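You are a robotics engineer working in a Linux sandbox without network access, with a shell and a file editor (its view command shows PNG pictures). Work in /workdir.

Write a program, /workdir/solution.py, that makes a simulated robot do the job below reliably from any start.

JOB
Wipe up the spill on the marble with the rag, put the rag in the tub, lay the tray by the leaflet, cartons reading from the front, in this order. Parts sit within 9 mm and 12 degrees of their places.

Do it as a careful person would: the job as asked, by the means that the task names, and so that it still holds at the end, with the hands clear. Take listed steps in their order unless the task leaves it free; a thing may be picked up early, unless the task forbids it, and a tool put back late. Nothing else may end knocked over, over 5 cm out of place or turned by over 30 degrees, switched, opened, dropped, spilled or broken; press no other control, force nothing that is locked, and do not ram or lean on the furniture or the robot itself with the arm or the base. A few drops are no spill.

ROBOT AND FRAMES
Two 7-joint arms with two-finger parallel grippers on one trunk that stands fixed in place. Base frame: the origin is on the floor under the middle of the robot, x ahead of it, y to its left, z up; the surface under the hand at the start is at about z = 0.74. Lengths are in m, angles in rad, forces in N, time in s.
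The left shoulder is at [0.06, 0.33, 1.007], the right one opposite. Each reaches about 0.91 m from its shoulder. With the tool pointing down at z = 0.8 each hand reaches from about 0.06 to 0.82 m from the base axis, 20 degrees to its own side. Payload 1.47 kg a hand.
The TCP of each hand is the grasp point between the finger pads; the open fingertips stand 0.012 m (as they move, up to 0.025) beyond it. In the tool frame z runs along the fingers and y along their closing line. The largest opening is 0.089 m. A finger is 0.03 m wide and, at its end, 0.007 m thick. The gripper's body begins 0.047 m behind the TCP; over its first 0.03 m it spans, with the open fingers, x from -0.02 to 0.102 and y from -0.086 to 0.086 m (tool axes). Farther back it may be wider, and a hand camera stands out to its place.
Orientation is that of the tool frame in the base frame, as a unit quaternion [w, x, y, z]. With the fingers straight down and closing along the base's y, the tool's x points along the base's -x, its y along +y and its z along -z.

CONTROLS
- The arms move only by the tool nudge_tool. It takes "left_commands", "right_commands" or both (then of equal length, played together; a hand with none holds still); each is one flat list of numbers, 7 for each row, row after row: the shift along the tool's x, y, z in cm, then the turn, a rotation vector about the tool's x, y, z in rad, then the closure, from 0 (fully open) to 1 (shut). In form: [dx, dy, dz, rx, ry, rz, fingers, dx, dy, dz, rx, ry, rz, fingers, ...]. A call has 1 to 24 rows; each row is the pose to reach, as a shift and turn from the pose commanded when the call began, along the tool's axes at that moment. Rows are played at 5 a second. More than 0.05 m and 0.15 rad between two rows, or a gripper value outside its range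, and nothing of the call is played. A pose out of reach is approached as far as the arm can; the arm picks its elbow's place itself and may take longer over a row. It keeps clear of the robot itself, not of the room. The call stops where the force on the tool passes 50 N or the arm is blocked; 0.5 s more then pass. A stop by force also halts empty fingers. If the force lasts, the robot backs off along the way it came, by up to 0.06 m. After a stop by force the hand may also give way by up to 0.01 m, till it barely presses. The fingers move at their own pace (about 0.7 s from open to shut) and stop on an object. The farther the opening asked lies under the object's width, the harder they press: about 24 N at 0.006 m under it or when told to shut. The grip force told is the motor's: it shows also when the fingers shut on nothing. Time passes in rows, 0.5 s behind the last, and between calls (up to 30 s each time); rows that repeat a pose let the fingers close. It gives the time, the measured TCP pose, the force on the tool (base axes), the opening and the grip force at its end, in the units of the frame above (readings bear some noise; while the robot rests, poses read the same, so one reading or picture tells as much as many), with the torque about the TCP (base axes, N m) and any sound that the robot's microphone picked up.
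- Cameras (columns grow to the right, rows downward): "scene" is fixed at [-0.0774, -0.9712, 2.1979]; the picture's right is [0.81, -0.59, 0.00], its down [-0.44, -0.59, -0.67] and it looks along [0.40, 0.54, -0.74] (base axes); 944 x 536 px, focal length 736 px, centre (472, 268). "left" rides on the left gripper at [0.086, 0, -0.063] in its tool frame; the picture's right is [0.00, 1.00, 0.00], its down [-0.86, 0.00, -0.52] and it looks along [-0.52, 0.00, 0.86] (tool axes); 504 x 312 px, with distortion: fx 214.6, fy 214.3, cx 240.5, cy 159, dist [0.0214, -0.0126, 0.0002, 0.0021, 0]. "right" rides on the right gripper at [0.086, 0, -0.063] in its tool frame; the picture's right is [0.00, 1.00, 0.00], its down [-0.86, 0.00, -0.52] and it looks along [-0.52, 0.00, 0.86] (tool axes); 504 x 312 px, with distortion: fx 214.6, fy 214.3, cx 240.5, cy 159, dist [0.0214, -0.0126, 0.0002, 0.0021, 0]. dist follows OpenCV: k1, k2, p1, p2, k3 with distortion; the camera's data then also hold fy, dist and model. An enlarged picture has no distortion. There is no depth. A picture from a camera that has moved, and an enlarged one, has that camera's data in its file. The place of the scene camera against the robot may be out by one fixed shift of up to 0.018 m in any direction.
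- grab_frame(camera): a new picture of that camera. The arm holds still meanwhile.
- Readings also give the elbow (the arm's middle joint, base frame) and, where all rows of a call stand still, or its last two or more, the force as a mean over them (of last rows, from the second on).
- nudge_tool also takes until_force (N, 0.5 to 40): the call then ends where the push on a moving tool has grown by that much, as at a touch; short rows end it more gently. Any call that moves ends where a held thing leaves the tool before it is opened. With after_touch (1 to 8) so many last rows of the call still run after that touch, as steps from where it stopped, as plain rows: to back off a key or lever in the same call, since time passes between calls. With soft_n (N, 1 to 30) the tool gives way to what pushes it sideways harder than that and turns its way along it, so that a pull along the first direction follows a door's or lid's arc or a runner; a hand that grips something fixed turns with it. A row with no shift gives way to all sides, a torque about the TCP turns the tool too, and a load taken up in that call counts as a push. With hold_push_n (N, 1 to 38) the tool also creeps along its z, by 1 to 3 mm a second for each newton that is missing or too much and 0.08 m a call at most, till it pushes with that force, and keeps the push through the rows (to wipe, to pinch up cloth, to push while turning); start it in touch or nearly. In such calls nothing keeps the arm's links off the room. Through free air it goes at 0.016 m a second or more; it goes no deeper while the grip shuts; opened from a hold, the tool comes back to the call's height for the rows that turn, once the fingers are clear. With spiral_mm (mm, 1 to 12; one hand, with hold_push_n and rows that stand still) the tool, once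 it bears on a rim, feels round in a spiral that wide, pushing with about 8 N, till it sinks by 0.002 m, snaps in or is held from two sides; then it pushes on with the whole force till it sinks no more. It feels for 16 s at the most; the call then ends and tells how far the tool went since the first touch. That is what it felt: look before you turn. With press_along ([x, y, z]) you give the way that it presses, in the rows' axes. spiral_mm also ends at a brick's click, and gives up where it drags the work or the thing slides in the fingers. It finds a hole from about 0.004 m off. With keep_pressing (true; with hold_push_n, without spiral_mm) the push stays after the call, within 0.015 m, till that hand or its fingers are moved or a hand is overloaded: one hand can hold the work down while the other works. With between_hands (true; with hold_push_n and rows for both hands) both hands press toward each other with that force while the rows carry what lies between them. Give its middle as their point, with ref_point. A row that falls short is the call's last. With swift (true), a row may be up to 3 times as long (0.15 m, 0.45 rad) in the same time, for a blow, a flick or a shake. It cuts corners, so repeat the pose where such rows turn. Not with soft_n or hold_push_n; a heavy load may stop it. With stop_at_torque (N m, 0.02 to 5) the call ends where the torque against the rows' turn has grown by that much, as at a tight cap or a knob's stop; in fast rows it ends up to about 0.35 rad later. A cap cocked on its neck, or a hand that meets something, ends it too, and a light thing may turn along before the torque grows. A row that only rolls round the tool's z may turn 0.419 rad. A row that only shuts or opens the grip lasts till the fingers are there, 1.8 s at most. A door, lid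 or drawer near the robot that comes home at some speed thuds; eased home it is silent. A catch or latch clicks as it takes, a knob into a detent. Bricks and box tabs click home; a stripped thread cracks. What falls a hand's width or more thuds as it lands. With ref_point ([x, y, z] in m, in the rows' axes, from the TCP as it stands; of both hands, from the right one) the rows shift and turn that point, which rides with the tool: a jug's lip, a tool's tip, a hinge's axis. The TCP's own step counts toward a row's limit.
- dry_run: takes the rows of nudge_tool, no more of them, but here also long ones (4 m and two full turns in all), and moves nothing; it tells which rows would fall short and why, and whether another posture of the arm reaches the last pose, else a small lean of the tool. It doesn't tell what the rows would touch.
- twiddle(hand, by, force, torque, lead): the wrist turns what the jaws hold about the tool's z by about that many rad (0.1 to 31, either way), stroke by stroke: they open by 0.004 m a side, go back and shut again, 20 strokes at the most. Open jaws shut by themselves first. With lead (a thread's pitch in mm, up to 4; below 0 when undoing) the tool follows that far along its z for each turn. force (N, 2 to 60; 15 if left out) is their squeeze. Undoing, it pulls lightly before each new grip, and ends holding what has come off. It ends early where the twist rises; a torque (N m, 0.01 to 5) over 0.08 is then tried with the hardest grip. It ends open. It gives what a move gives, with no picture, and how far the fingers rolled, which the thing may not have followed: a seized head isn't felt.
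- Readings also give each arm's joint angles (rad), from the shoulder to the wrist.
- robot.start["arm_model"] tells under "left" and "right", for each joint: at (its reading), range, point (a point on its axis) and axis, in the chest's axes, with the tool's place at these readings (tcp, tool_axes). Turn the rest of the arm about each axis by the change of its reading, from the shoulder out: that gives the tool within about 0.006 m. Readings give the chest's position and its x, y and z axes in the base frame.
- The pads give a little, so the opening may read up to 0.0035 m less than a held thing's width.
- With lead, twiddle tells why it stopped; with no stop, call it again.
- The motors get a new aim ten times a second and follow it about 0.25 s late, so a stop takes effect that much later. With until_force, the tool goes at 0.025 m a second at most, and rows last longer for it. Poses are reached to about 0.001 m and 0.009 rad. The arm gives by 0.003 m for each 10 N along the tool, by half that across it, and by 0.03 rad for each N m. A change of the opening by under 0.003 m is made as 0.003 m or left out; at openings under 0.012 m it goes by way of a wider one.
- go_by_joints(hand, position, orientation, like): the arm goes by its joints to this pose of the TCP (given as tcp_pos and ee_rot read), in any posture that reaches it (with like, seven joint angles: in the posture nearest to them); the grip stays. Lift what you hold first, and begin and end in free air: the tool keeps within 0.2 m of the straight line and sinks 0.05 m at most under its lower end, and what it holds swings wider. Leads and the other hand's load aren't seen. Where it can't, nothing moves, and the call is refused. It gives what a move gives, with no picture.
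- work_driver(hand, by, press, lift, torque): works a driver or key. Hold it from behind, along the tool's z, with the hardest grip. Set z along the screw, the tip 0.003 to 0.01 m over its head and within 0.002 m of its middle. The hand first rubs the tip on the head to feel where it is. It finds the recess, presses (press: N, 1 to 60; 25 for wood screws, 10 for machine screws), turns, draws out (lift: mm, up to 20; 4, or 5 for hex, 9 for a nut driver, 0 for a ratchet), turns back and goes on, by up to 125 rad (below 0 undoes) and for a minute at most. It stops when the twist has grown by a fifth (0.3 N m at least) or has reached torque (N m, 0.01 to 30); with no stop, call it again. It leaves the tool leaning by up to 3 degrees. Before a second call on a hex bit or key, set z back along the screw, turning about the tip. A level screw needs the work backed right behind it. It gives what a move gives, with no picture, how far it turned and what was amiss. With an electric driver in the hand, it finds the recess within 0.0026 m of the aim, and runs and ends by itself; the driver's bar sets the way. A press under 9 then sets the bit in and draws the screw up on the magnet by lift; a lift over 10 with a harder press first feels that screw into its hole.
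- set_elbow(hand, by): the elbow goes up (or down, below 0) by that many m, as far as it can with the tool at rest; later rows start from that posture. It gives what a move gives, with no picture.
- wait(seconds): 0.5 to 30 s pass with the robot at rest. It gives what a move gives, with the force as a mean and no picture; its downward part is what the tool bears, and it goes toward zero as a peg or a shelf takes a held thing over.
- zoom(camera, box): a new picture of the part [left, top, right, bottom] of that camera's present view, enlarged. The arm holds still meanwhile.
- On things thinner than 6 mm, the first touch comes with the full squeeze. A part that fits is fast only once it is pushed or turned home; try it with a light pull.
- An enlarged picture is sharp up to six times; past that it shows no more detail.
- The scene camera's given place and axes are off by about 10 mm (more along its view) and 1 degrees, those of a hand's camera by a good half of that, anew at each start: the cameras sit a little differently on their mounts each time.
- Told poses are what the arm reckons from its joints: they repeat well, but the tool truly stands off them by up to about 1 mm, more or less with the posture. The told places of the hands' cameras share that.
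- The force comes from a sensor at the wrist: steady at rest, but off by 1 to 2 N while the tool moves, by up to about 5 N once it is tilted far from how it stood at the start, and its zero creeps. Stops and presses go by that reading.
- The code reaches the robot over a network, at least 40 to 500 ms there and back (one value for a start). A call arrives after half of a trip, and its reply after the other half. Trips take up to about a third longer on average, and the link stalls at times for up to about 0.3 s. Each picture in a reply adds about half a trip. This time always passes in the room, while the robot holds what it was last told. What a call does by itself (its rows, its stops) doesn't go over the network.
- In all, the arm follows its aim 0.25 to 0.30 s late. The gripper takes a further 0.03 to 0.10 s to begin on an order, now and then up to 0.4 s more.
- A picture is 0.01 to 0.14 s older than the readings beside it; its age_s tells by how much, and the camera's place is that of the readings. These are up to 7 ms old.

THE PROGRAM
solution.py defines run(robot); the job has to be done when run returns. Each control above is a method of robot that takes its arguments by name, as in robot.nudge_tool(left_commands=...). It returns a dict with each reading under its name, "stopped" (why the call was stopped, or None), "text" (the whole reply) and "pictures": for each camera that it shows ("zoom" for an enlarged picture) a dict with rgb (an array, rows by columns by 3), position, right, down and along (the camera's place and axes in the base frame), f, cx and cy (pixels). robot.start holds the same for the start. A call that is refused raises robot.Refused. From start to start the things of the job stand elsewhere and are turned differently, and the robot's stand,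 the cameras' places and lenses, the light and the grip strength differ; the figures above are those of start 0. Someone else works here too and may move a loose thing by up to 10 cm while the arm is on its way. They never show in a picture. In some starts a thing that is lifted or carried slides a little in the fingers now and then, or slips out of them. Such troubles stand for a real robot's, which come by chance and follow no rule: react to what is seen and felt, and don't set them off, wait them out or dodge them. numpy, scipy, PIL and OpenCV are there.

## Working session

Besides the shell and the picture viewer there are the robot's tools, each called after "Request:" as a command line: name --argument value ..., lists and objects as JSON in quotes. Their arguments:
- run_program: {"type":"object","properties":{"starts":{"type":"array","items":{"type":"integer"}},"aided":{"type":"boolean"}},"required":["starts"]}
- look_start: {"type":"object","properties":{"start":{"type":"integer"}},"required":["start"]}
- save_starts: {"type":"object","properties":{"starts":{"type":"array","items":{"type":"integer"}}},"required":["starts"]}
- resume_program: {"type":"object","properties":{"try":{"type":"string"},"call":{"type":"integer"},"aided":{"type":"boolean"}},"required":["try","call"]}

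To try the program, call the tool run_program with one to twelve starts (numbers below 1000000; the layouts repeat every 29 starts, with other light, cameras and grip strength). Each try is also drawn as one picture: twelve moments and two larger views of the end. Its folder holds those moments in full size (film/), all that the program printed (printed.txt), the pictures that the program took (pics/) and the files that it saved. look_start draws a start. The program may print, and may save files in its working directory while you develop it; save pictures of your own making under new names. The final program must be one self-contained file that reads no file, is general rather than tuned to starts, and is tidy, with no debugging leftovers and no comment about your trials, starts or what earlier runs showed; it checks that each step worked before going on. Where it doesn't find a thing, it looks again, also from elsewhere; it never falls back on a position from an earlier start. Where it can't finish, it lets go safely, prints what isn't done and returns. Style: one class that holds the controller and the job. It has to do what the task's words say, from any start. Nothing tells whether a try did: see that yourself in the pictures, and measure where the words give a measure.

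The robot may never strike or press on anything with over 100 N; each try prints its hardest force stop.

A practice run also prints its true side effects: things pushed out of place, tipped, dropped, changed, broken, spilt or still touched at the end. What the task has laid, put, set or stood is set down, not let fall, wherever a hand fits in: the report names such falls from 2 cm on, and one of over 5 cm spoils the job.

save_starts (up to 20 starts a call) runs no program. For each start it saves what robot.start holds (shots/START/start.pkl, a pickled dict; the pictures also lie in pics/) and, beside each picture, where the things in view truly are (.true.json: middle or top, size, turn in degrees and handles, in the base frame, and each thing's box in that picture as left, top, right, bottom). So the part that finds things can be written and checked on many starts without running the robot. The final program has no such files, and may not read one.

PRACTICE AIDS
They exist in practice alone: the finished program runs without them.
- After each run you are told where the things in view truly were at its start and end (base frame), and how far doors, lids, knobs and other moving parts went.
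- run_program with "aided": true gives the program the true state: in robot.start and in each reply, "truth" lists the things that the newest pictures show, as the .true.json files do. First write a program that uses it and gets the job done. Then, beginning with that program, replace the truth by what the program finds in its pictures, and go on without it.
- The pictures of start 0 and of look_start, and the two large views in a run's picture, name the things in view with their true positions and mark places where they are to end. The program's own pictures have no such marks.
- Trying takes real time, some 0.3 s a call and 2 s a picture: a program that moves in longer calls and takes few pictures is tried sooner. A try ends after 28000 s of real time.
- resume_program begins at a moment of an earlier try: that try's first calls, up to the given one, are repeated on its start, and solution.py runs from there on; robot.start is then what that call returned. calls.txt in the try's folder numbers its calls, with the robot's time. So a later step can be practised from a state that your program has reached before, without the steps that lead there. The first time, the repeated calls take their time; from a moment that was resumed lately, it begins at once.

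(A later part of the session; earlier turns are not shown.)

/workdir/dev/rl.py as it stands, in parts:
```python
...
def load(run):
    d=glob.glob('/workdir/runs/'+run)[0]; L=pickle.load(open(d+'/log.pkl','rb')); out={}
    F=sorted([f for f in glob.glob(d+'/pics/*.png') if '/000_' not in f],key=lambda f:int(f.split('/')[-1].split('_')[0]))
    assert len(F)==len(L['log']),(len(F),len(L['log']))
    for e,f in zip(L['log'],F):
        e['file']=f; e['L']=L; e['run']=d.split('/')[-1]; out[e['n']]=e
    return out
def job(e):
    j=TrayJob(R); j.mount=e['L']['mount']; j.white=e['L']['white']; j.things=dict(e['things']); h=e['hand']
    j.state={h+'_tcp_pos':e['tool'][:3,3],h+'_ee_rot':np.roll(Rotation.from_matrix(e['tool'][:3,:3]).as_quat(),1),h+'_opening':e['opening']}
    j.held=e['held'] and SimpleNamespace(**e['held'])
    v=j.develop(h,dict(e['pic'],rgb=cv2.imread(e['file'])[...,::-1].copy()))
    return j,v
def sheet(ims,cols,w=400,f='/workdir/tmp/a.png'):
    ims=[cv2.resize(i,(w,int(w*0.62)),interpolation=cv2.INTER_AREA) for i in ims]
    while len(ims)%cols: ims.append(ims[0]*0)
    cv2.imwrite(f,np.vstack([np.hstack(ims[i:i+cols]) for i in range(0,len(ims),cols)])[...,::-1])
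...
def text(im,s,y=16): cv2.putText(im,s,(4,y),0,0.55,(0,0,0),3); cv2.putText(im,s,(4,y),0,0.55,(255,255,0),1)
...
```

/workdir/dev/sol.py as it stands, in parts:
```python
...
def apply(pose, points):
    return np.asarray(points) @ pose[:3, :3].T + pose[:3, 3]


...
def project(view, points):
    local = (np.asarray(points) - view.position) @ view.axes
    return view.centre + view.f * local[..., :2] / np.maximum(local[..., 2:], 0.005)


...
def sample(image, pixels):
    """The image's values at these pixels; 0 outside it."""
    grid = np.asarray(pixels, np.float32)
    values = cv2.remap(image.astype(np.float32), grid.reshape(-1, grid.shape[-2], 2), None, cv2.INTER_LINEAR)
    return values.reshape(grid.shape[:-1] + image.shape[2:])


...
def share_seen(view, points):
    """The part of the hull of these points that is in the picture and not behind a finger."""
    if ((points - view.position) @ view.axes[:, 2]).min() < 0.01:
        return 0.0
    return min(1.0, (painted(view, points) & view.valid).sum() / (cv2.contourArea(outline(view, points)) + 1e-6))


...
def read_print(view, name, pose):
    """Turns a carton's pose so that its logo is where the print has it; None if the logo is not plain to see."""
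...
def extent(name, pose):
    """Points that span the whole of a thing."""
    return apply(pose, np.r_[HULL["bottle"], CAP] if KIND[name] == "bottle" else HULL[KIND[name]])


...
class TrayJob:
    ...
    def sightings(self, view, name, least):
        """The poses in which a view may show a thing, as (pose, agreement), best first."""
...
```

Request:
run_program --starts '[0,1,9,8,14,21]' --aided true

```text
start 0: the program ran to its end; ended at 518 s after 289 calls; force stops 0; side effects: none; picture: runs/013_start0/film.png
truly, at the start (base frame, m): rag middle [0.558, -0.302, 0.751], its own corners [[0.521, -0.237, 0.743], [0.513, -0.254, 0.745], [0.494, -0.254, 0.743], [0.511, -0.241, 0.758]], 30% lying open; tub top [0.728, -0.35, 0.744], turned -90.0 degrees; guest tray middle [0.599, 0.097, 0.748], turned -80.0 degrees; dental kit carton middle [0.454, 0.406, 0.749], turned -102.0 degrees; comb carton middle [0.56, 0.385, 0.749], turned -86.0 degrees; soap carton middle [0.778, 0.484, 0.749], turned 116.0 degrees; shower cap carton middle [0.664, 0.344, 0.749], turned -73.0 degrees; sewing kit carton middle [0.679, 0.44, 0.749], turned -52.0 degrees; shampoo bottle middle [0.672, -0.165, 0.769], turned -137.0 degrees; conditioner bottle middle [0.585, -0.106, 0.769], turned -84.0 degrees; bath gel bottle middle [0.68, -0.094, 0.769], turned 9.0 degrees; leaflet middle [0.852, 0.148, 0.873], turned -87.0 degrees
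truly, at the end (base frame, m): rag middle [0.558, -0.302, 0.751], its own corners [[0.521, -0.237, 0.743], [0.513, -0.254, 0.745], [0.494, -0.254, 0.743], [0.511, -0.241, 0.758]], 30% lying open; tub top [0.728, -0.35, 0.744], turned -90.0 degrees; guest tray middle [0.599, 0.097, 0.748], turned -80.0 degrees; dental kit carton middle [0.596, 0.071, 0.752], turned -80.0 degrees; comb carton middle [0.551, 0.063, 0.752], turned -80.0 degrees; soap carton middle [0.638, 0.148, 0.752], turned -80.0 degrees; shower cap carton middle [0.649, 0.08, 0.752], turned -80.0 degrees; sewing kit carton middle [0.66, 0.014, 0.752], turned -80.0 degrees; shampoo bottle middle [0.63, 0.207, 0.772], turned 163.0 degrees; conditioner bottle middle [0.584, 0.199, 0.772], turned -63.0 degrees; bath gel bottle middle [0.536, 0.191, 0.772], turned -12.0 degrees
done: finding the things
done: wiping up the spill
done: putting the rag in the tub
the dental kit is in its place
the comb is in its place
the sewing kit is in its place
the shower cap is in its place
the soap is in its place
the bath gel is in its place
the conditioner is in its place
the shampoo is in its place
done: laying the tray
TRUE -80.0 dental 3,1 0 t0 | comb 3,2 0 t0 | sewing 3,2 0 t0 | shower 3,2 0 t0 | soap 2,3 0 t0 | bath g 2,2  t0 | condit 3,3  t0 | shampo 3,2  t0
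calls 289 pics 121 sim 518.0 real 452

start 1: the program ran to its end; ended at 342 s after 268 calls; force stops 0; side effects: none; picture: runs/013_start1/film.png
truly, at the start (base frame, m): rag middle [0.558, -0.202, 0.751], its own corners [[0.521, -0.137, 0.743], [0.513, -0.154, 0.745], [0.494, -0.154, 0.743], [0.511, -0.141, 0.758]], 30% lying open; tub top [0.728, -0.25, 0.744], turned -90.0 degrees; guest tray middle [0.617, 0.202, 0.748], turned -87.0 degrees; dental kit carton middle [0.44, 0.47, 0.749], turned -119.0 degrees; comb carton middle [0.572, 0.536, 0.749], turned -62.0 degrees; soap carton middle [0.754, 0.559, 0.749], turned 164.0 degrees; shower cap carton middle [0.674, 0.414, 0.749], turned -93.0 degrees; sewing kit carton middle [0.757, 0.433, 0.749], turned -111.0 degrees; shampoo bottle middle [0.77, 0.229, 0.769], turned 53.0 degrees; conditioner bottle middle [0.756, 0.037, 0.769], turned 91.0 degrees; bath gel bottle middle [0.723, -0.004, 0.769], turned 18.0 degrees; tub middle [0.728, -0.25, 0.76], turned -90.0 degrees
truly, at the end (base frame, m): rag middle [0.558, -0.202, 0.751], its own corners [[0.521, -0.137, 0.743], [0.513, -0.154, 0.745], [0.494, -0.154, 0.743], [0.511, -0.141, 0.758]], 30% lying open; tub top [0.728, -0.25, 0.744], turned -90.0 degrees; guest tray middle [0.615, 0.202, 0.748], turned -87.0 degrees; dental kit carton middle [0.609, 0.179, 0.752], turned -87.0 degrees; comb carton middle [0.562, 0.176, 0.752], turned -87.0 degrees; soap carton middle [0.659, 0.249, 0.752], turned -87.0 degrees; shower cap carton middle [0.664, 0.181, 0.752], turned -87.0 degrees; sewing kit carton middle [0.668, 0.111, 0.752], turned -87.0 degrees; shampoo bottle middle [0.66, 0.31, 0.772], turned 65.0 degrees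; conditioner bottle middle [0.613, 0.307, 0.772], turned 123.0 degrees; bath gel bottle middle [0.564, 0.305, 0.772], turned 92.0 degrees
done: finding the things
done: wiping up the spill
done: putting the rag in the tub
the dental kit is in its place
the comb is in its place
the sewing kit is in its place
the shower cap is in its place
the soap is in its place
the bath gel is in its place
the conditioner is in its place
the shampoo is in its place
done: laying the tray
TRUE -87.0 dental 1,2 0 t0 | comb 1,1 0 t0 | sewing 5,4 0 t0 | shower 2,4 0 t0 | soap 0,2 0 t0 | bath g 0,2  t0 | condit 1,3  t0 | shampo 1,3  t0
calls 268 pics 122 sim 341.9 real 323

start 9: the program ran to its end; ended at 497 s after 300 calls; force stops 0; side effects: none; picture: runs/013_start9/film.png
truly, at the start (base frame, m): rag middle [0.558, -0.302, 0.751], its own corners [[0.521, -0.237, 0.743], [0.513, -0.254, 0.745], [0.494, -0.254, 0.743], [0.511, -0.241, 0.758]], 30% lying open; tub top [0.731, -0.303, 0.744], turned -83.0 degrees; guest tray middle [0.542, 0.134, 0.748], turned -2.0 degrees; dental kit carton middle [0.418, 0.328, 0.749], turned -126.0 degrees; comb carton middle [0.571, 0.404, 0.749], turned -102.0 degrees; soap carton middle [0.722, 0.513, 0.749], turned -57.0 degrees; shower cap carton middle [0.726, 0.282, 0.749], turned -62.0 degrees; sewing kit carton middle [0.674, 0.43, 0.749], turned -81.0 degrees; shampoo bottle middle [0.644, -0.046, 0.769], turned -161.0 degrees; conditioner bottle middle [0.796, -0.096, 0.769], turned 82.0 degrees; bath gel bottle middle [0.703, -0.061, 0.769], turned 97.0 degrees; tub middle [0.731, -0.303, 0.76], turned -83.0 degrees
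truly, at the end (base frame, m): rag middle [0.558, -0.302, 0.751], its own corners [[0.521, -0.237, 0.743], [0.513, -0.254, 0.745], [0.494, -0.254, 0.743], [0.511, -0.241, 0.758]], 30% lying open; guest tray middle [0.542, 0.133, 0.748], turned -89.0 degrees; dental kit carton middle [0.532, 0.109, 0.752], turned -89.0 degrees; comb carton middle [0.486, 0.109, 0.752], turned -89.0 degrees; soap carton middle [0.585, 0.179, 0.752], turned -89.0 degrees; shower cap carton middle [0.585, 0.11, 0.752], turned -89.0 degrees; sewing kit carton middle [0.587, 0.041, 0.752], turned -88.0 degrees; shampoo bottle middle [0.587, 0.238, 0.772], turned -129.0 degrees; conditioner bottle middle [0.537, 0.239, 0.772], turned -168.0 degrees; bath gel bottle middle [0.491, 0.238, 0.772], turned -174.0 degrees
done: finding the things
done: wiping up the spill
done: putting the rag in the tub
the dental kit is in its place
the comb is in its place
the sewing kit is in its place
the shower cap is in its place
the soap is in its place
the bath gel is in its place
the conditioner is in its place
the shampoo is in its place
done: laying the tray
TRUE -89.0 dental 2,-2 0 t0 | comb 1,-1 0 t0 | sewing 4,-1 1 t0 | shower 2,-1 0 t0 | soap -0,-0 0 t0 | bath g 0,-1  t0 | condit -0,-3  t0 | shampo 2,-1  t0
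calls 300 pics 133 sim 497.0 real 432

start 8: the program ran to its end; ended at 486 s after 287 calls; force stops 0; side effects: none; picture: runs/013_start8/film.png
truly, at the start (base frame, m): rag middle [0.558, -0.302, 0.751], its own corners [[0.521, -0.237, 0.743], [0.513, -0.254, 0.745], [0.494, -0.254, 0.743], [0.511, -0.241, 0.758]], 30% lying open; tub top [0.728, -0.35, 0.744], turned -90.0 degrees; guest tray middle [0.56, 0.082, 0.748], turned 19.0 degrees; dental kit carton middle [0.525, 0.428, 0.749], turned -78.0 degrees; comb carton middle [0.596, 0.331, 0.749], turned -90.0 degrees; soap carton middle [0.745, 0.4, 0.749], turned -83.0 degrees; shower cap carton middle [0.667, 0.325, 0.749], turned 88.0 degrees; sewing kit carton middle [0.661, 0.447, 0.749], turned -80.0 degrees; shampoo bottle middle [0.663, -0.182, 0.769], turned -151.0 degrees; conditioner bottle middle [0.799, 0.233, 0.769], turned -133.0 degrees; bath gel bottle middle [0.752, 0.272, 0.769], turned 79.0 degrees
truly, at the end (base frame, m): rag middle [0.558, -0.302, 0.751], its own corners [[0.521, -0.237, 0.743], [0.513, -0.254, 0.745], [0.494, -0.254, 0.743], [0.511, -0.241, 0.758]], 30% lying open; tub top [0.728, -0.35, 0.744], turned -90.0 degrees; guest tray middle [0.562, 0.062, 0.748], turned 86.0 degrees; dental kit carton middle [0.553, 0.04, 0.752], turned -94.0 degrees; comb carton middle [0.506, 0.043, 0.752], turned -94.0 degrees; soap carton middle [0.609, 0.102, 0.752], turned -94.0 degrees; shower cap carton middle [0.605, 0.033, 0.752], turned -94.0 degrees; sewing kit carton middle [0.599, -0.031, 0.752], turned -95.0 degrees; shampoo bottle middle [0.619, 0.164, 0.772], turned -125.0 degrees; conditioner bottle middle [0.57, 0.167, 0.772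], turned -128.0 degrees; bath gel bottle middle [0.524, 0.17, 0.772], turned 5.0 degrees
done: finding the things
done: wiping up the spill
done: putting the rag in the tub
the dental kit is in its place
the comb is in its place
the sewing kit is in its place
the shower cap is in its place
the soap is in its place
the bath gel is in its place
the conditioner is in its place
the shampoo is in its place
done: laying the tray
TRUE 86.0 dental 1,1 0 t0 | comb 1,0 0 t0 | sewing 1,-1 -1 t0 | shower 4,1 0 t0 | soap 2,0 0 t0 | bath g 1,3  t0 | condit 1,1  t0 | shampo 0,2  t0
calls 287 pics 120 sim 486.1 real 413

start 14: the program ran to its end; ended at 571 s after 324 calls; force stops 0; side effects: none; picture: runs/013_start14/film.png
truly, at the start (base frame, m): rag middle [0.608, -0.302, 0.751], its own corners [[0.571, -0.237, 0.743], [0.563, -0.254, 0.745], [0.544, -0.254, 0.743], [0.561, -0.241, 0.758]], 30% lying open; tub top [0.778, -0.35, 0.744], turned -90.0 degrees; guest tray middle [0.663, 0.105, 0.748], turned 27.0 degrees; dental kit carton middle [0.567, 0.435, 0.749], turned -103.0 degrees; comb carton middle [0.642, 0.375, 0.749], turned -95.0 degrees; soap carton middle [0.824, 0.358, 0.749], turned -96.0 degrees; shower cap carton middle [0.719, 0.344, 0.749], turned -98.0 degrees; sewing kit carton middle [0.724, 0.437, 0.749], turned -76.0 degrees; shampoo bottle middle [0.677, -0.21, 0.769], turned 18.0 degrees; conditioner bottle middle [0.593, -0.109, 0.769], turned -25.0 degrees; bath gel bottle middle [0.715, -0.101, 0.769], turned 28.0 degrees
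truly, at the end (base frame, m): rag middle [0.608, -0.302, 0.751], its own corners [[0.571, -0.237, 0.743], [0.563, -0.254, 0.745], [0.544, -0.254, 0.743], [0.561, -0.241, 0.758]], 30% lying open; tub top [0.778, -0.35, 0.744], turned -90.0 degrees; guest tray middle [0.651, 0.09, 0.748], turned 82.0 degrees; dental kit carton middle [0.643, 0.069, 0.752], turned -98.0 degrees; comb carton middle [0.597, 0.075, 0.752], turned -99.0 degrees; soap carton middle [0.706, 0.128, 0.752], turned -98.0 degrees; shower cap carton middle [0.696, 0.061, 0.752], turned -99.0 degrees; sewing kit carton middle [0.686, -0.007, 0.752], turned -98.0 degrees; shampoo bottle middle [0.709, 0.113, 0.79], turned 101.0 degrees; conditioner bottle middle [0.671, 0.194, 0.772], turned -4.0 degrees; bath gel bottle middle [0.622, 0.201, 0.772], turned 110.0 degrees
done: finding the things
done: wiping up the spill
done: putting the rag in the tub
the dental kit is in its place
the comb is in its place
the sewing kit is in its place
the shower cap is in its place
the soap is in its place
the bath gel is in its place
the conditioner is in its place
the right hand found no way to [0.71 0.17 0.81]
stopped, because the shampoo could not be brought to its place; not done: laying the tray
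TRUE 82.0 dental -0,4 0 t0 | comb 0,4 -1 t0 | sewing 2,4 0 t0 | shower 0,5 -1 t0 | soap -0,5 0 t0 | bath g 0,4  t0 | condit 0,5  t0 | shampo 75,6  t0
calls 324 pics 141 sim 571.0 real 494

start 21: the program ran to its end; ended at 378 s after 265 calls; force stops 0; side effects: none; picture: runs/013_start21/film.png
truly, at the start (base frame, m): rag middle [0.558, -0.302, 0.751], its own corners [[0.521, -0.237, 0.743], [0.513, -0.254, 0.745], [0.494, -0.254, 0.743], [0.511, -0.241, 0.758]], 30% lying open; tub top [0.728, -0.35, 0.744], turned -90.0 degrees; guest tray middle [0.64, 0.095, 0.748], turned -82.0 degrees; dental kit carton middle [0.443, 0.409, 0.749], turned -55.0 degrees; comb carton middle [0.595, 0.372, 0.749], turned -79.0 degrees; soap carton middle [0.785, 0.362, 0.749], turned -54.0 degrees; shower cap carton middle [0.684, 0.311, 0.749], turned -80.0 degrees; sewing kit carton middle [0.69, 0.412, 0.749], turned -71.0 degrees; shampoo bottle middle [0.697, -0.155, 0.769], turned 107.0 degrees; conditioner bottle middle [0.632, -0.105, 0.769], turned -35.0 degrees; bath gel bottle middle [0.783, 0.195, 0.769], turned 50.0 degrees; leaflet middle [0.941, 0.05, 0.873], turned -89.0 degrees; tub middle [0.728, -0.35, 0.76], turned -90.0 degrees
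truly, at the end (base frame, m): rag middle [0.558, -0.302, 0.751], its own corners [[0.521, -0.237, 0.743], [0.513, -0.254, 0.745], [0.494, -0.254, 0.743], [0.511, -0.241, 0.758]], 30% lying open; tub top [0.728, -0.35, 0.744], turned -90.0 degrees; guest tray middle [0.64, 0.095, 0.748], turned -82.0 degrees; dental kit carton middle [0.634, 0.073, 0.752], turned -83.0 degrees; comb carton middle [0.588, 0.066, 0.752], turned -82.0 degrees; soap carton middle [0.679, 0.145, 0.752], turned -82.0 degrees; shower cap carton middle [0.687, 0.079, 0.752], turned -82.0 degrees; sewing kit carton middle [0.696, 0.009, 0.752], turned -81.0 degrees; shampoo bottle middle [0.674, 0.207, 0.772], turned 45.0 degrees; conditioner bottle middle [0.627, 0.2, 0.772], turned 35.0 degrees; bath gel bottle middle [0.579, 0.194, 0.772], turned -13.0 degrees
done: finding the things
done: wiping up the spill
done: putting the rag in the tub
the dental kit is in its place
the comb is in its place
the sewing kit is in its place
the shower cap is in its place
the soap is in its place
the bath gel is in its place
the conditioner is in its place
the shampoo is in its place
done: laying the tray
TRUE -82.0 dental -1,-0 -1 t0 | comb -1,-1 0 t0 | sewing 4,-1 1 t0 | shower 0,0 0 t0 | soap 1,2 0 t0 | bath g -1,1  t0 | condit 0,2  t0 | shampo -0,1  t0
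calls 265 pics 116 sim 378.0 real 355
```

```bash
cd /workdir; grep -h "camera\|leaflet\|STOP\|REFUSED\|SOUND" runs/013*/spy.txt | cut -c1-170; echo; sed -n '/find tray/,$p' runs/013_start1/spy.txt | head -60 | cut -c1-170; echo; tail -22 runs/013_start14/spy.txt | cut -c1-200
```

```text
[11 22s r25] camera left 5 [ -2.2   1.1 -12.2  -7.1  -7.2   8.1] [137. 137. 128.]
[11 22s r25] leaflet at [0.853 0.148] err [1. 0.] 0.2 tilt 0
[31 59s r58] camera right 5 [-1.8  0.8  5.2  1.5 -7.  -5.8] [156. 139. 122.]
[11 18s r17] camera left 5 [ 0.4  4.6  5.1 -4.9 -1.7 -5.4] [133. 134. 132.]
[11 18s r17] leaflet at [0.921 0.189] err [2. 1.] 0.3 tilt 0
[31 43s r40] camera right 5 [ 1.1  4.1  3.4  1.9 -8.3  3.6] [141. 142. 145.]
[11 22s r24] camera left 5 [ -1.   -3.2 -15.    3.7   0.8  -1.6] [149. 155. 156.]
[11 22s r24] leaflet at [1.011 0.149 0.872] -87
[31 58s r55] camera right 5 [  4.4  -4.3   1.  -11.4  -3.7  -2.6] [170. 177. 178.]
[11 19s r19] camera left 5 [-1.  -3.1 17.  -0.5 -0.2 -0.6] [146. 145. 140.]
[11 19s r19] leaflet at [0.942 0.049] err [ 1. -1.] 0.1 tilt 0
[31 48s r47] camera right 5 [ -0.5   1.9  -3.7 -10.6   7.1  -5.7] [146. 151. 151.]
[11 21s r18] camera left 5 [-2.6  1.3 16.5 15.7  1.7 -4.1] [118. 121. 118.]
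[11 21s r18] leaflet at [0.973 0.066 0.872] -90
[29 53s r44] camera right 5 [ 1.7  3.8 13.1 -5.  -2.9  5. ] [138. 144. 144.]
[11 20s r21] camera left 5 [-1.1 -5.   2.9  1.1  7.5 -7.9] [140. 132. 119.]
[11 20s r21] leaflet at [0.925 0.159] err [-1.  3.] 0.3 tilt 0
[31 52s r51] camera right 5 [  2.9  -1.4  -3.5   4.3 -10.3   3.9] [131. 129. 121.]

[40 55s r53]  find tray 
[43 58s r57]   locate left tray at [0.618 0.2  ] err [ 0.6 -1.7] -0.0 tilt 0
[43 58s r57]  find dental kit 
[47 64s r61]   locate left dental kit at [0.441 0.469] err [ 0.7 -0.6] 0.3 tilt 0
[47 64s r61] pick dental kit left [ 0.434  0.456  0.77  -2.072 -0.   ] -> [ 0.611  0.163  0.773 -1.519 -0.   ] cost 0.4
[49 67s r64]   locate left dental kit NO
[54 75s r69]   picked True 0.0276 [-0.115, 0.157, -0.202, 2.52, 0.082, 0.473, 0.681]
[61 85s r79]   touch 8.8 above aim z 0.7738 [0.2, -0.1, 0.8]
[64 88s r81]  find dental kit 
[68 94s r87]   locate left dental kit at [0.611 0.178] err [-0.5 -1.1] -0.0 tilt 0
[68 94s r87]  find comb 
[71 98s r91]   locate left comb at [0.573 0.535] err [ 1.1 -1.3] -0.1 tilt 0
[71 98s r91] pick comb left [ 0.566  0.548  0.77   2.058 -0.   ] -> [ 0.563  0.19   0.773  1.622 -0.   ] cost 2.0
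[73 103s r95]   locate left comb NO
[78 110s r99]   picked True 0.0273 [-0.288, 0.546, -0.126, 1.904, 0.099, 0.698, -1.555]
[86 121s r109]   touch 8.5 above aim z 0.7735 [0.1, 0.0, 0.7]
[89 125s r112]  find comb 
[93 130s r117]   locate left comb at [0.561 0.175] err [ 0.3 -1.4] 0.2 tilt 0
[93 130s r117]  find sewing kit 
[97 134s r123]   locate left sewing kit at [0.758 0.432] err [ 1.1 -1.1] -0.6 tilt 0
[97 134s r123] pick sewing kit left [0.753 0.434 0.771 2.765 0.25 ] -> [ 0.661  0.113  0.774 -3.09   0.25 ] cost 0.3
[100 138s r127]   locate left sewing kit at [0.757 0.432] err [ 0.1 -0.7] -0.3 tilt 0
[105 146s r132]   picked True 0.0513 [-0.241, 0.88, 0.087, 1.386, 0.099, 0.663, -0.641]
[113 157s r144]   touch 9.0 above aim z 0.7745 [-0.2, -0.7, 0.5]
[116 160s r147]  find sewing kit 
[120 164s r151]   locate left sewing kit at [0.667 0.113] err [-0.  -1.8] -0.0 tilt 0
[120 164s r151]  find shower cap 
[123 167s r155]   locate left shower cap at [0.674 0.413] err [ 0.2 -1.3] 0.1 tilt 0
[123 167s r155] pick shower cap left [ 0.674  0.413  0.768  3.091 -0.   ] -> [ 0.663  0.181  0.77  -3.09  -0.   ] cost 0.9
[126 170s r158]   locate left shower cap at [0.673 0.413] err [-0.5 -1.1] 0.1 tilt 0
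[131 178s r163]   picked True 0.0507 [-0.031, 0.747, -0.129, 1.566, 0.12, 0.833, -0.255]
[138 187s r174]   touch 8.2 above aim z 0.7707 [0.2, 0.0, 0.8]
[141 190s r178]  find shower cap 
[145 193s r182]   locate left shower cap at [0.664 0.179] err [ 0.3 -1.9] -0.0 tilt 0
[145 193s r182]  find soap 
[149 199s r188]   locate left soap at [0.755 0.557] err [ 1.1 -1.8] 0.7 tilt 0
[149 199s r188] pick soap left [0.746 0.56  0.772 2.875 0.45 ] -> [ 0.66   0.238  0.775 -1.519  0.45 ] cost 3.0
[152 202s r191]   locate left soap at [0.754 0.558] err [ 0.4 -1.1] 0.4 tilt 0
[157 209s r196]   picked True 0.0528 [-0.461, 0.904, 0.124, 1.407, 0.38, 0.506, -0.977]
[165 221s r207]   touch 9.2 above aim z 0.7758 [0.1, 0.5, 0.7]
[168 224s r211]  find soap 
[172 230s r216]   locate left soap at [0.659 0.247] err [-0.5 -1.6] 0.2 tilt 0
[172 230s r216]  find bath gel 
[176 235s r224]   locate left bath gel at [ 0.722 -0.006] err [-1.3 -1.8] 0.0 tilt 0
[176 235s r224] pick bath gel left [ 0.715 -0.003  0.786  2.793  0.45 ] -> [ 0.56   0.298  0.789 -2.217  0.45 ] cost 0.3
[179 238s r227]   locate left shower cap NO
[180 238s r229]   locate left bath gel at [ 0.722 -0.006] err [-1.2 -1.8] 0.0 tilt 0
[185 248s r235]   picked True 0.0228 [0.768, 0.918, -0.363, 1.442, 0.461, 0.403, -0.129]
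[192 258s r245]   touch 7.4 above aim z 0.7880 [0.3, -0.3, 0.3]
[195 262s r247]  find bath gel 
[199 266s r251]   locate left bath gel at [0.564 0.304] err [-0.1 -1.1] 0.0 tilt 0
[199 266s r251]  find conditioner 
[203 270s r256]   locate left shower cap NO
[204 270s r258]   locate left conditioner at [0.755 0.036] err [-1.2 -1.3] 0.0 tilt 0
[204 270s r258] pick conditioner left [0.751 0.037 0.787 2.793 0.25 ] -> [ 0.608  0.305  0.79  -2.915  0.25 ] cost 0.8
[207 274s r262]   locate left conditioner at [0.754 0.036] err [-1.8 -0.9] 0.0 tilt 0
[212 282s r266]   picked True 0.0228 [3.04, -1.388, -1.916, 0.972, -1.342, 1.176, 0.497]
[219 292s r274]   touch 8.7 above aim z 0.7905 [0.4, -0.3, 0.1]
[222 295s r277]  find conditioner 
[226 298s r280]   locate left conditioner at [0.613 0.306] err [-0.5 -1.3] 0.0 tilt 0

[296 525s r455]  find shampoo 
[299 529s r459]   locate left shampoo at [0.708 0.113] err [-1.  -0.2] 0.0 tilt 0
[299 529s r459] pick shampoo left [ 0.708  0.113  0.79   3.142 -0.   ] -> [ 0.717  0.187  0.79  -3.11  -0.   ] cost 2.3
[302 534s r463]   locate left shampoo at [0.697 0.112] err [-11.6  -1.4] 0.0 tilt 0
[302 534s r463]   picked False 0.0885 [0.654, 0.979, -0.681, 0.969, 0.565, 1.36, 0.091]
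[302 534s r463]  find shampoo 
[305 538s r467]   locate left shampoo at [0.708 0.113] err [-0.9  0.1] 0.0 tilt 0
[305 538s r467] pick shampoo left [ 0.708  0.113  0.79   3.142 -0.   ] -> [ 0.717  0.187  0.79  -3.11  -0.   ] cost 2.3
[308 542s r472]   locate left shampoo at [0.697 0.111] err [-11.7  -1.5] 0.0 tilt 0
[308 542s r472]   picked False 0.0885 [0.661, 0.972, -0.688, 0.984, 0.571, 1.351, 0.091]
[308 542s r472]  find shampoo 
[311 547s r476]   locate left shampoo at [0.708 0.113] err [-1.2  0.1] 0.0 tilt 0
[311 547s r476] pick shampoo left [ 0.708  0.113  0.79   3.142 -0.   ] -> [ 0.717  0.187  0.79  -3.11  -0.   ] cost 2.3
[314 552s r480]   locate left shampoo at [0.698 0.112] err [-11.   -1.5] 0.0 tilt 0
[314 552s r480]   picked False 0.0885 [0.66, 0.976, -0.688, 0.977, 0.569, 1.354, 0.087]
[314 552s r480]  find shampoo 
[317 556s r484]   locate left shampoo at [0.708 0.113] err [-1.  0.] 0.0 tilt 0
[317 556s r484] pick shampoo left [ 0.708  0.113  0.79   3.142 -0.   ] -> [ 0.717  0.187  0.79  -3.11  -0.   ] cost 2.3
[320 561s r489]   locate left shampoo at [0.697 0.112] err [-11.6  -1.2] 0.0 tilt 0
[320 561s r489]   picked False 0.0885 [0.668, 0.977, -0.7, 0.981, 0.572, 1.356, 0.087]
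[320 561s r489]  find shampoo 
[323 565s r492]   locate left shampoo at [0.708 0.113] err [-1.  -0.3] 0.0 tilt 0
```

```bash
cd /workdir && grep -n "pick\|swing" runs/013_start14/spy.txt | tail -n +12 | head -26 | cut -c1-190; sed -n '/^28[0-9] /,/^29[5] /p' runs/013_start14/calls.txt | head -3; python - <<'E'
import sys; sys.path.insert(0,'/workdir/dev')
from rl import *
E=load('013_start1'); ims=[]
print([(n,e['where'][-2],e['opening']) for n,e in E.items() if 47<n<145 and e['where'][-2] in('put','pick')])
for n in (49,52,56,58,62,136,139): 
    if n not in E: n+=1
    j,v=job(E[n]); im=(255*(v.rgb/255.)**0.7).astype(np.uint8); text(im,str(n)); ims.append(im)
    if n==49: print([(a,share_seen(v,extent('dental kit',p)),read_print(v,'dental kit',p) is None) for p,a in j.sightings(v,'dental kit',0.1)])
# finger profile in the plane x=+0.015
E0=load('013_start0'); e=[e for e in E0.values() if e['where'][-2]=='pick' and 0.03<e['opening']<0.045][-1]; j,v=job(e)
ys,zs=np.meshgrid(np.arange(-0.05,0.05,0.0002),np.arange(0.035,-0.027,-0.0002)); P=np.stack([np.full_like(ys,0.015),ys,zs],-1)
im=(255*(sample(v.rgb,project(v,apply(e['tool'],P)))/255.)**0.5).astype(np.uint8)
for k in range(0,500,25): im[:,k]=im[:,k]*0.7+np.array([60,0,0])
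for k in range(0,310,25): im[k]=im[k]*0.7+np.array([60,0,0])
print(e['opening']); ims.append(im)
sheet(ims,4,500)
E
```

```text
33:[41 76s r71] pick tray right [ 0.616  0.175  0.775 -2.667  0.45 ] -> [] cost 0.0
35:[50 98s r85]   picked True 0.007 [0.562, 0.988, 0.269, 1.288, -0.665, 0.517, 0.707]
40:[62 125s r106] pick dental kit left [ 0.563  0.419  0.77  -1.784 -0.   ] -> [ 0.641  0.053  0.773 -1.713 -0.   ] cost 0.4
42:[69 139s r115]   picked True 0.0273 [0.019, 0.449, -0.199, 2.077, 0.154, 0.625, 1.061]
48:[87 169s r141] pick comb left [ 0.643  0.389  0.77   1.476 -0.   ] -> [ 0.599  0.09   0.773  1.428 -0.   ] cost 2.1
50:[94 186s r152]   picked True 0.0273 [-0.195, 0.644, 0.108, 1.735, -0.099, 0.766, -1.705]
56:[113 216s r185] pick sewing kit left [ 0.719  0.435  0.771 -2.896  0.25 ] -> [ 0.68  -0.005  0.774  2.999  0.25 ] cost 0.3
58:[121 230s r195]   picked True 0.0507 [-0.052, 0.761, -0.119, 1.616, 0.112, 0.527, 0.021]
64:[138 255s r222] pick shower cap left [0.713 0.344 0.771 3.01  0.25 ] -> [0.689 0.061 0.774 2.999 0.25 ] cost 1.0
66:[146 268s r234]   picked True 0.0511 [-0.016, 0.714, -0.014, 1.691, 0.106, 0.49, -0.258]
74:[166 297s r269] pick soap left [0.815 0.358 0.772 3.041 0.45 ] -> [0.695 0.128 0.775 2.999 0.45 ] cost 1.4
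76:[174 313s r279]   picked True 0.0519 [-0.058, 0.967, 0.017, 1.325, 0.129, 0.4, -0.258]
82:[192 339s r302] pick bath gel left [ 0.706 -0.095  0.784  2.443  0.65 ] -> [ 0.614  0.193  0.787 -2.412  0.65 ] cost 0.5
84:[200 354s r311]   picked True 0.0226 [0.487, 0.97, 0.122, 1.41, 0.049, 0.124, -0.222]
90:[218 382s r335] pick conditioner left [ 0.588 -0.107  0.787  2.793  0.25 ] -> [ 0.665  0.193  0.79  -3.11   0.25 ] cost 0.1
92:[226 398s r347]   picked True 0.0226 [1.159, 0.897, -0.59, 1.477, 0.553, 0.691, 0.063]
98:[245 429s r373] pick shampoo right [ 0.66  -0.206  0.777  2.793  1.1  ] -> [ 0.714  0.167  0.78  -1.713  1.1  ] cost 3.1
100:[253 446s r386]   picked True 0.0226 [0.438, 0.618, -0.08, 2.032, -2.138, 0.738, 2.707]
103:[263 466s r403]   swing right
105:[268 476s r412] pick shampoo left [ 0.711  0.112  0.79   3.142 -0.   ] -> [ 0.717  0.187  0.79  -3.11  -0.   ] cost 2.8
107:[272 488s r420]   picked False 0.0885 [0.635, 0.981, -0.646, 0.948, 0.532, 1.358, 0.112]
110:[275 493s r424] pick shampoo left [ 0.708  0.113  0.79   3.142 -0.   ] -> [ 0.717  0.187  0.79  -3.11  -0.   ] cost 2.3
112:[278 497s r429]   picked False 0.0885 [0.654, 0.958, -0.658, 0.998, 0.543, 1.333, 0.096]
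115:[281 502s r433] pick shampoo left [ 0.708  0.113  0.79   3.142 -0.   ] -> [ 0.717  0.187  0.79  -3.11  -0.   ] cost 2.3
117:[284 506s r437]   picked False 0.0885 [0.651, 0.969, -0.661, 0.976, 0.543, 1.351, 0.11]
120:[287 511s r441] pick shampoo left [ 0.708  0.113  0.79   3.142 -0.   ] -> [ 0.717  0.187  0.79  -3.11  -0.   ] cost 2.3
280 502.3 s grab_frame
281 503.8 s zoom
282 506.5 s nudge_tool
[(49, 'pick', 0.0888), (52, 'pick', 0.0447), (56, 'put', 0.0276), (58, 'put', 0.0276), (62, 'put', 0.0276), (73, 'pick', 0.0888), (76, 'pick', 0.0447), (80, 'put', 0.0273), (83, 'put', 0.0273), (87, 'put', 0.0273), (99, 'pick', 0.0888), (103, 'pick', 0.0687), (107, 'put', 0.0507), (110, 'put', 0.0507), (114, 'put', 0.0507), (125, 'pick', 0.0888), (129, 'pick', 0.0687), (133, 'put', 0.0507), (135, 'put', 0.0507), (139, 'put', 0.0507)]
[(np.float64(0.975609756097561), np.float64(0.851345592875878), False)]Traceback (most recent call last):
  File "<stdin>", line 7, in <module>
KeyError: 137
```

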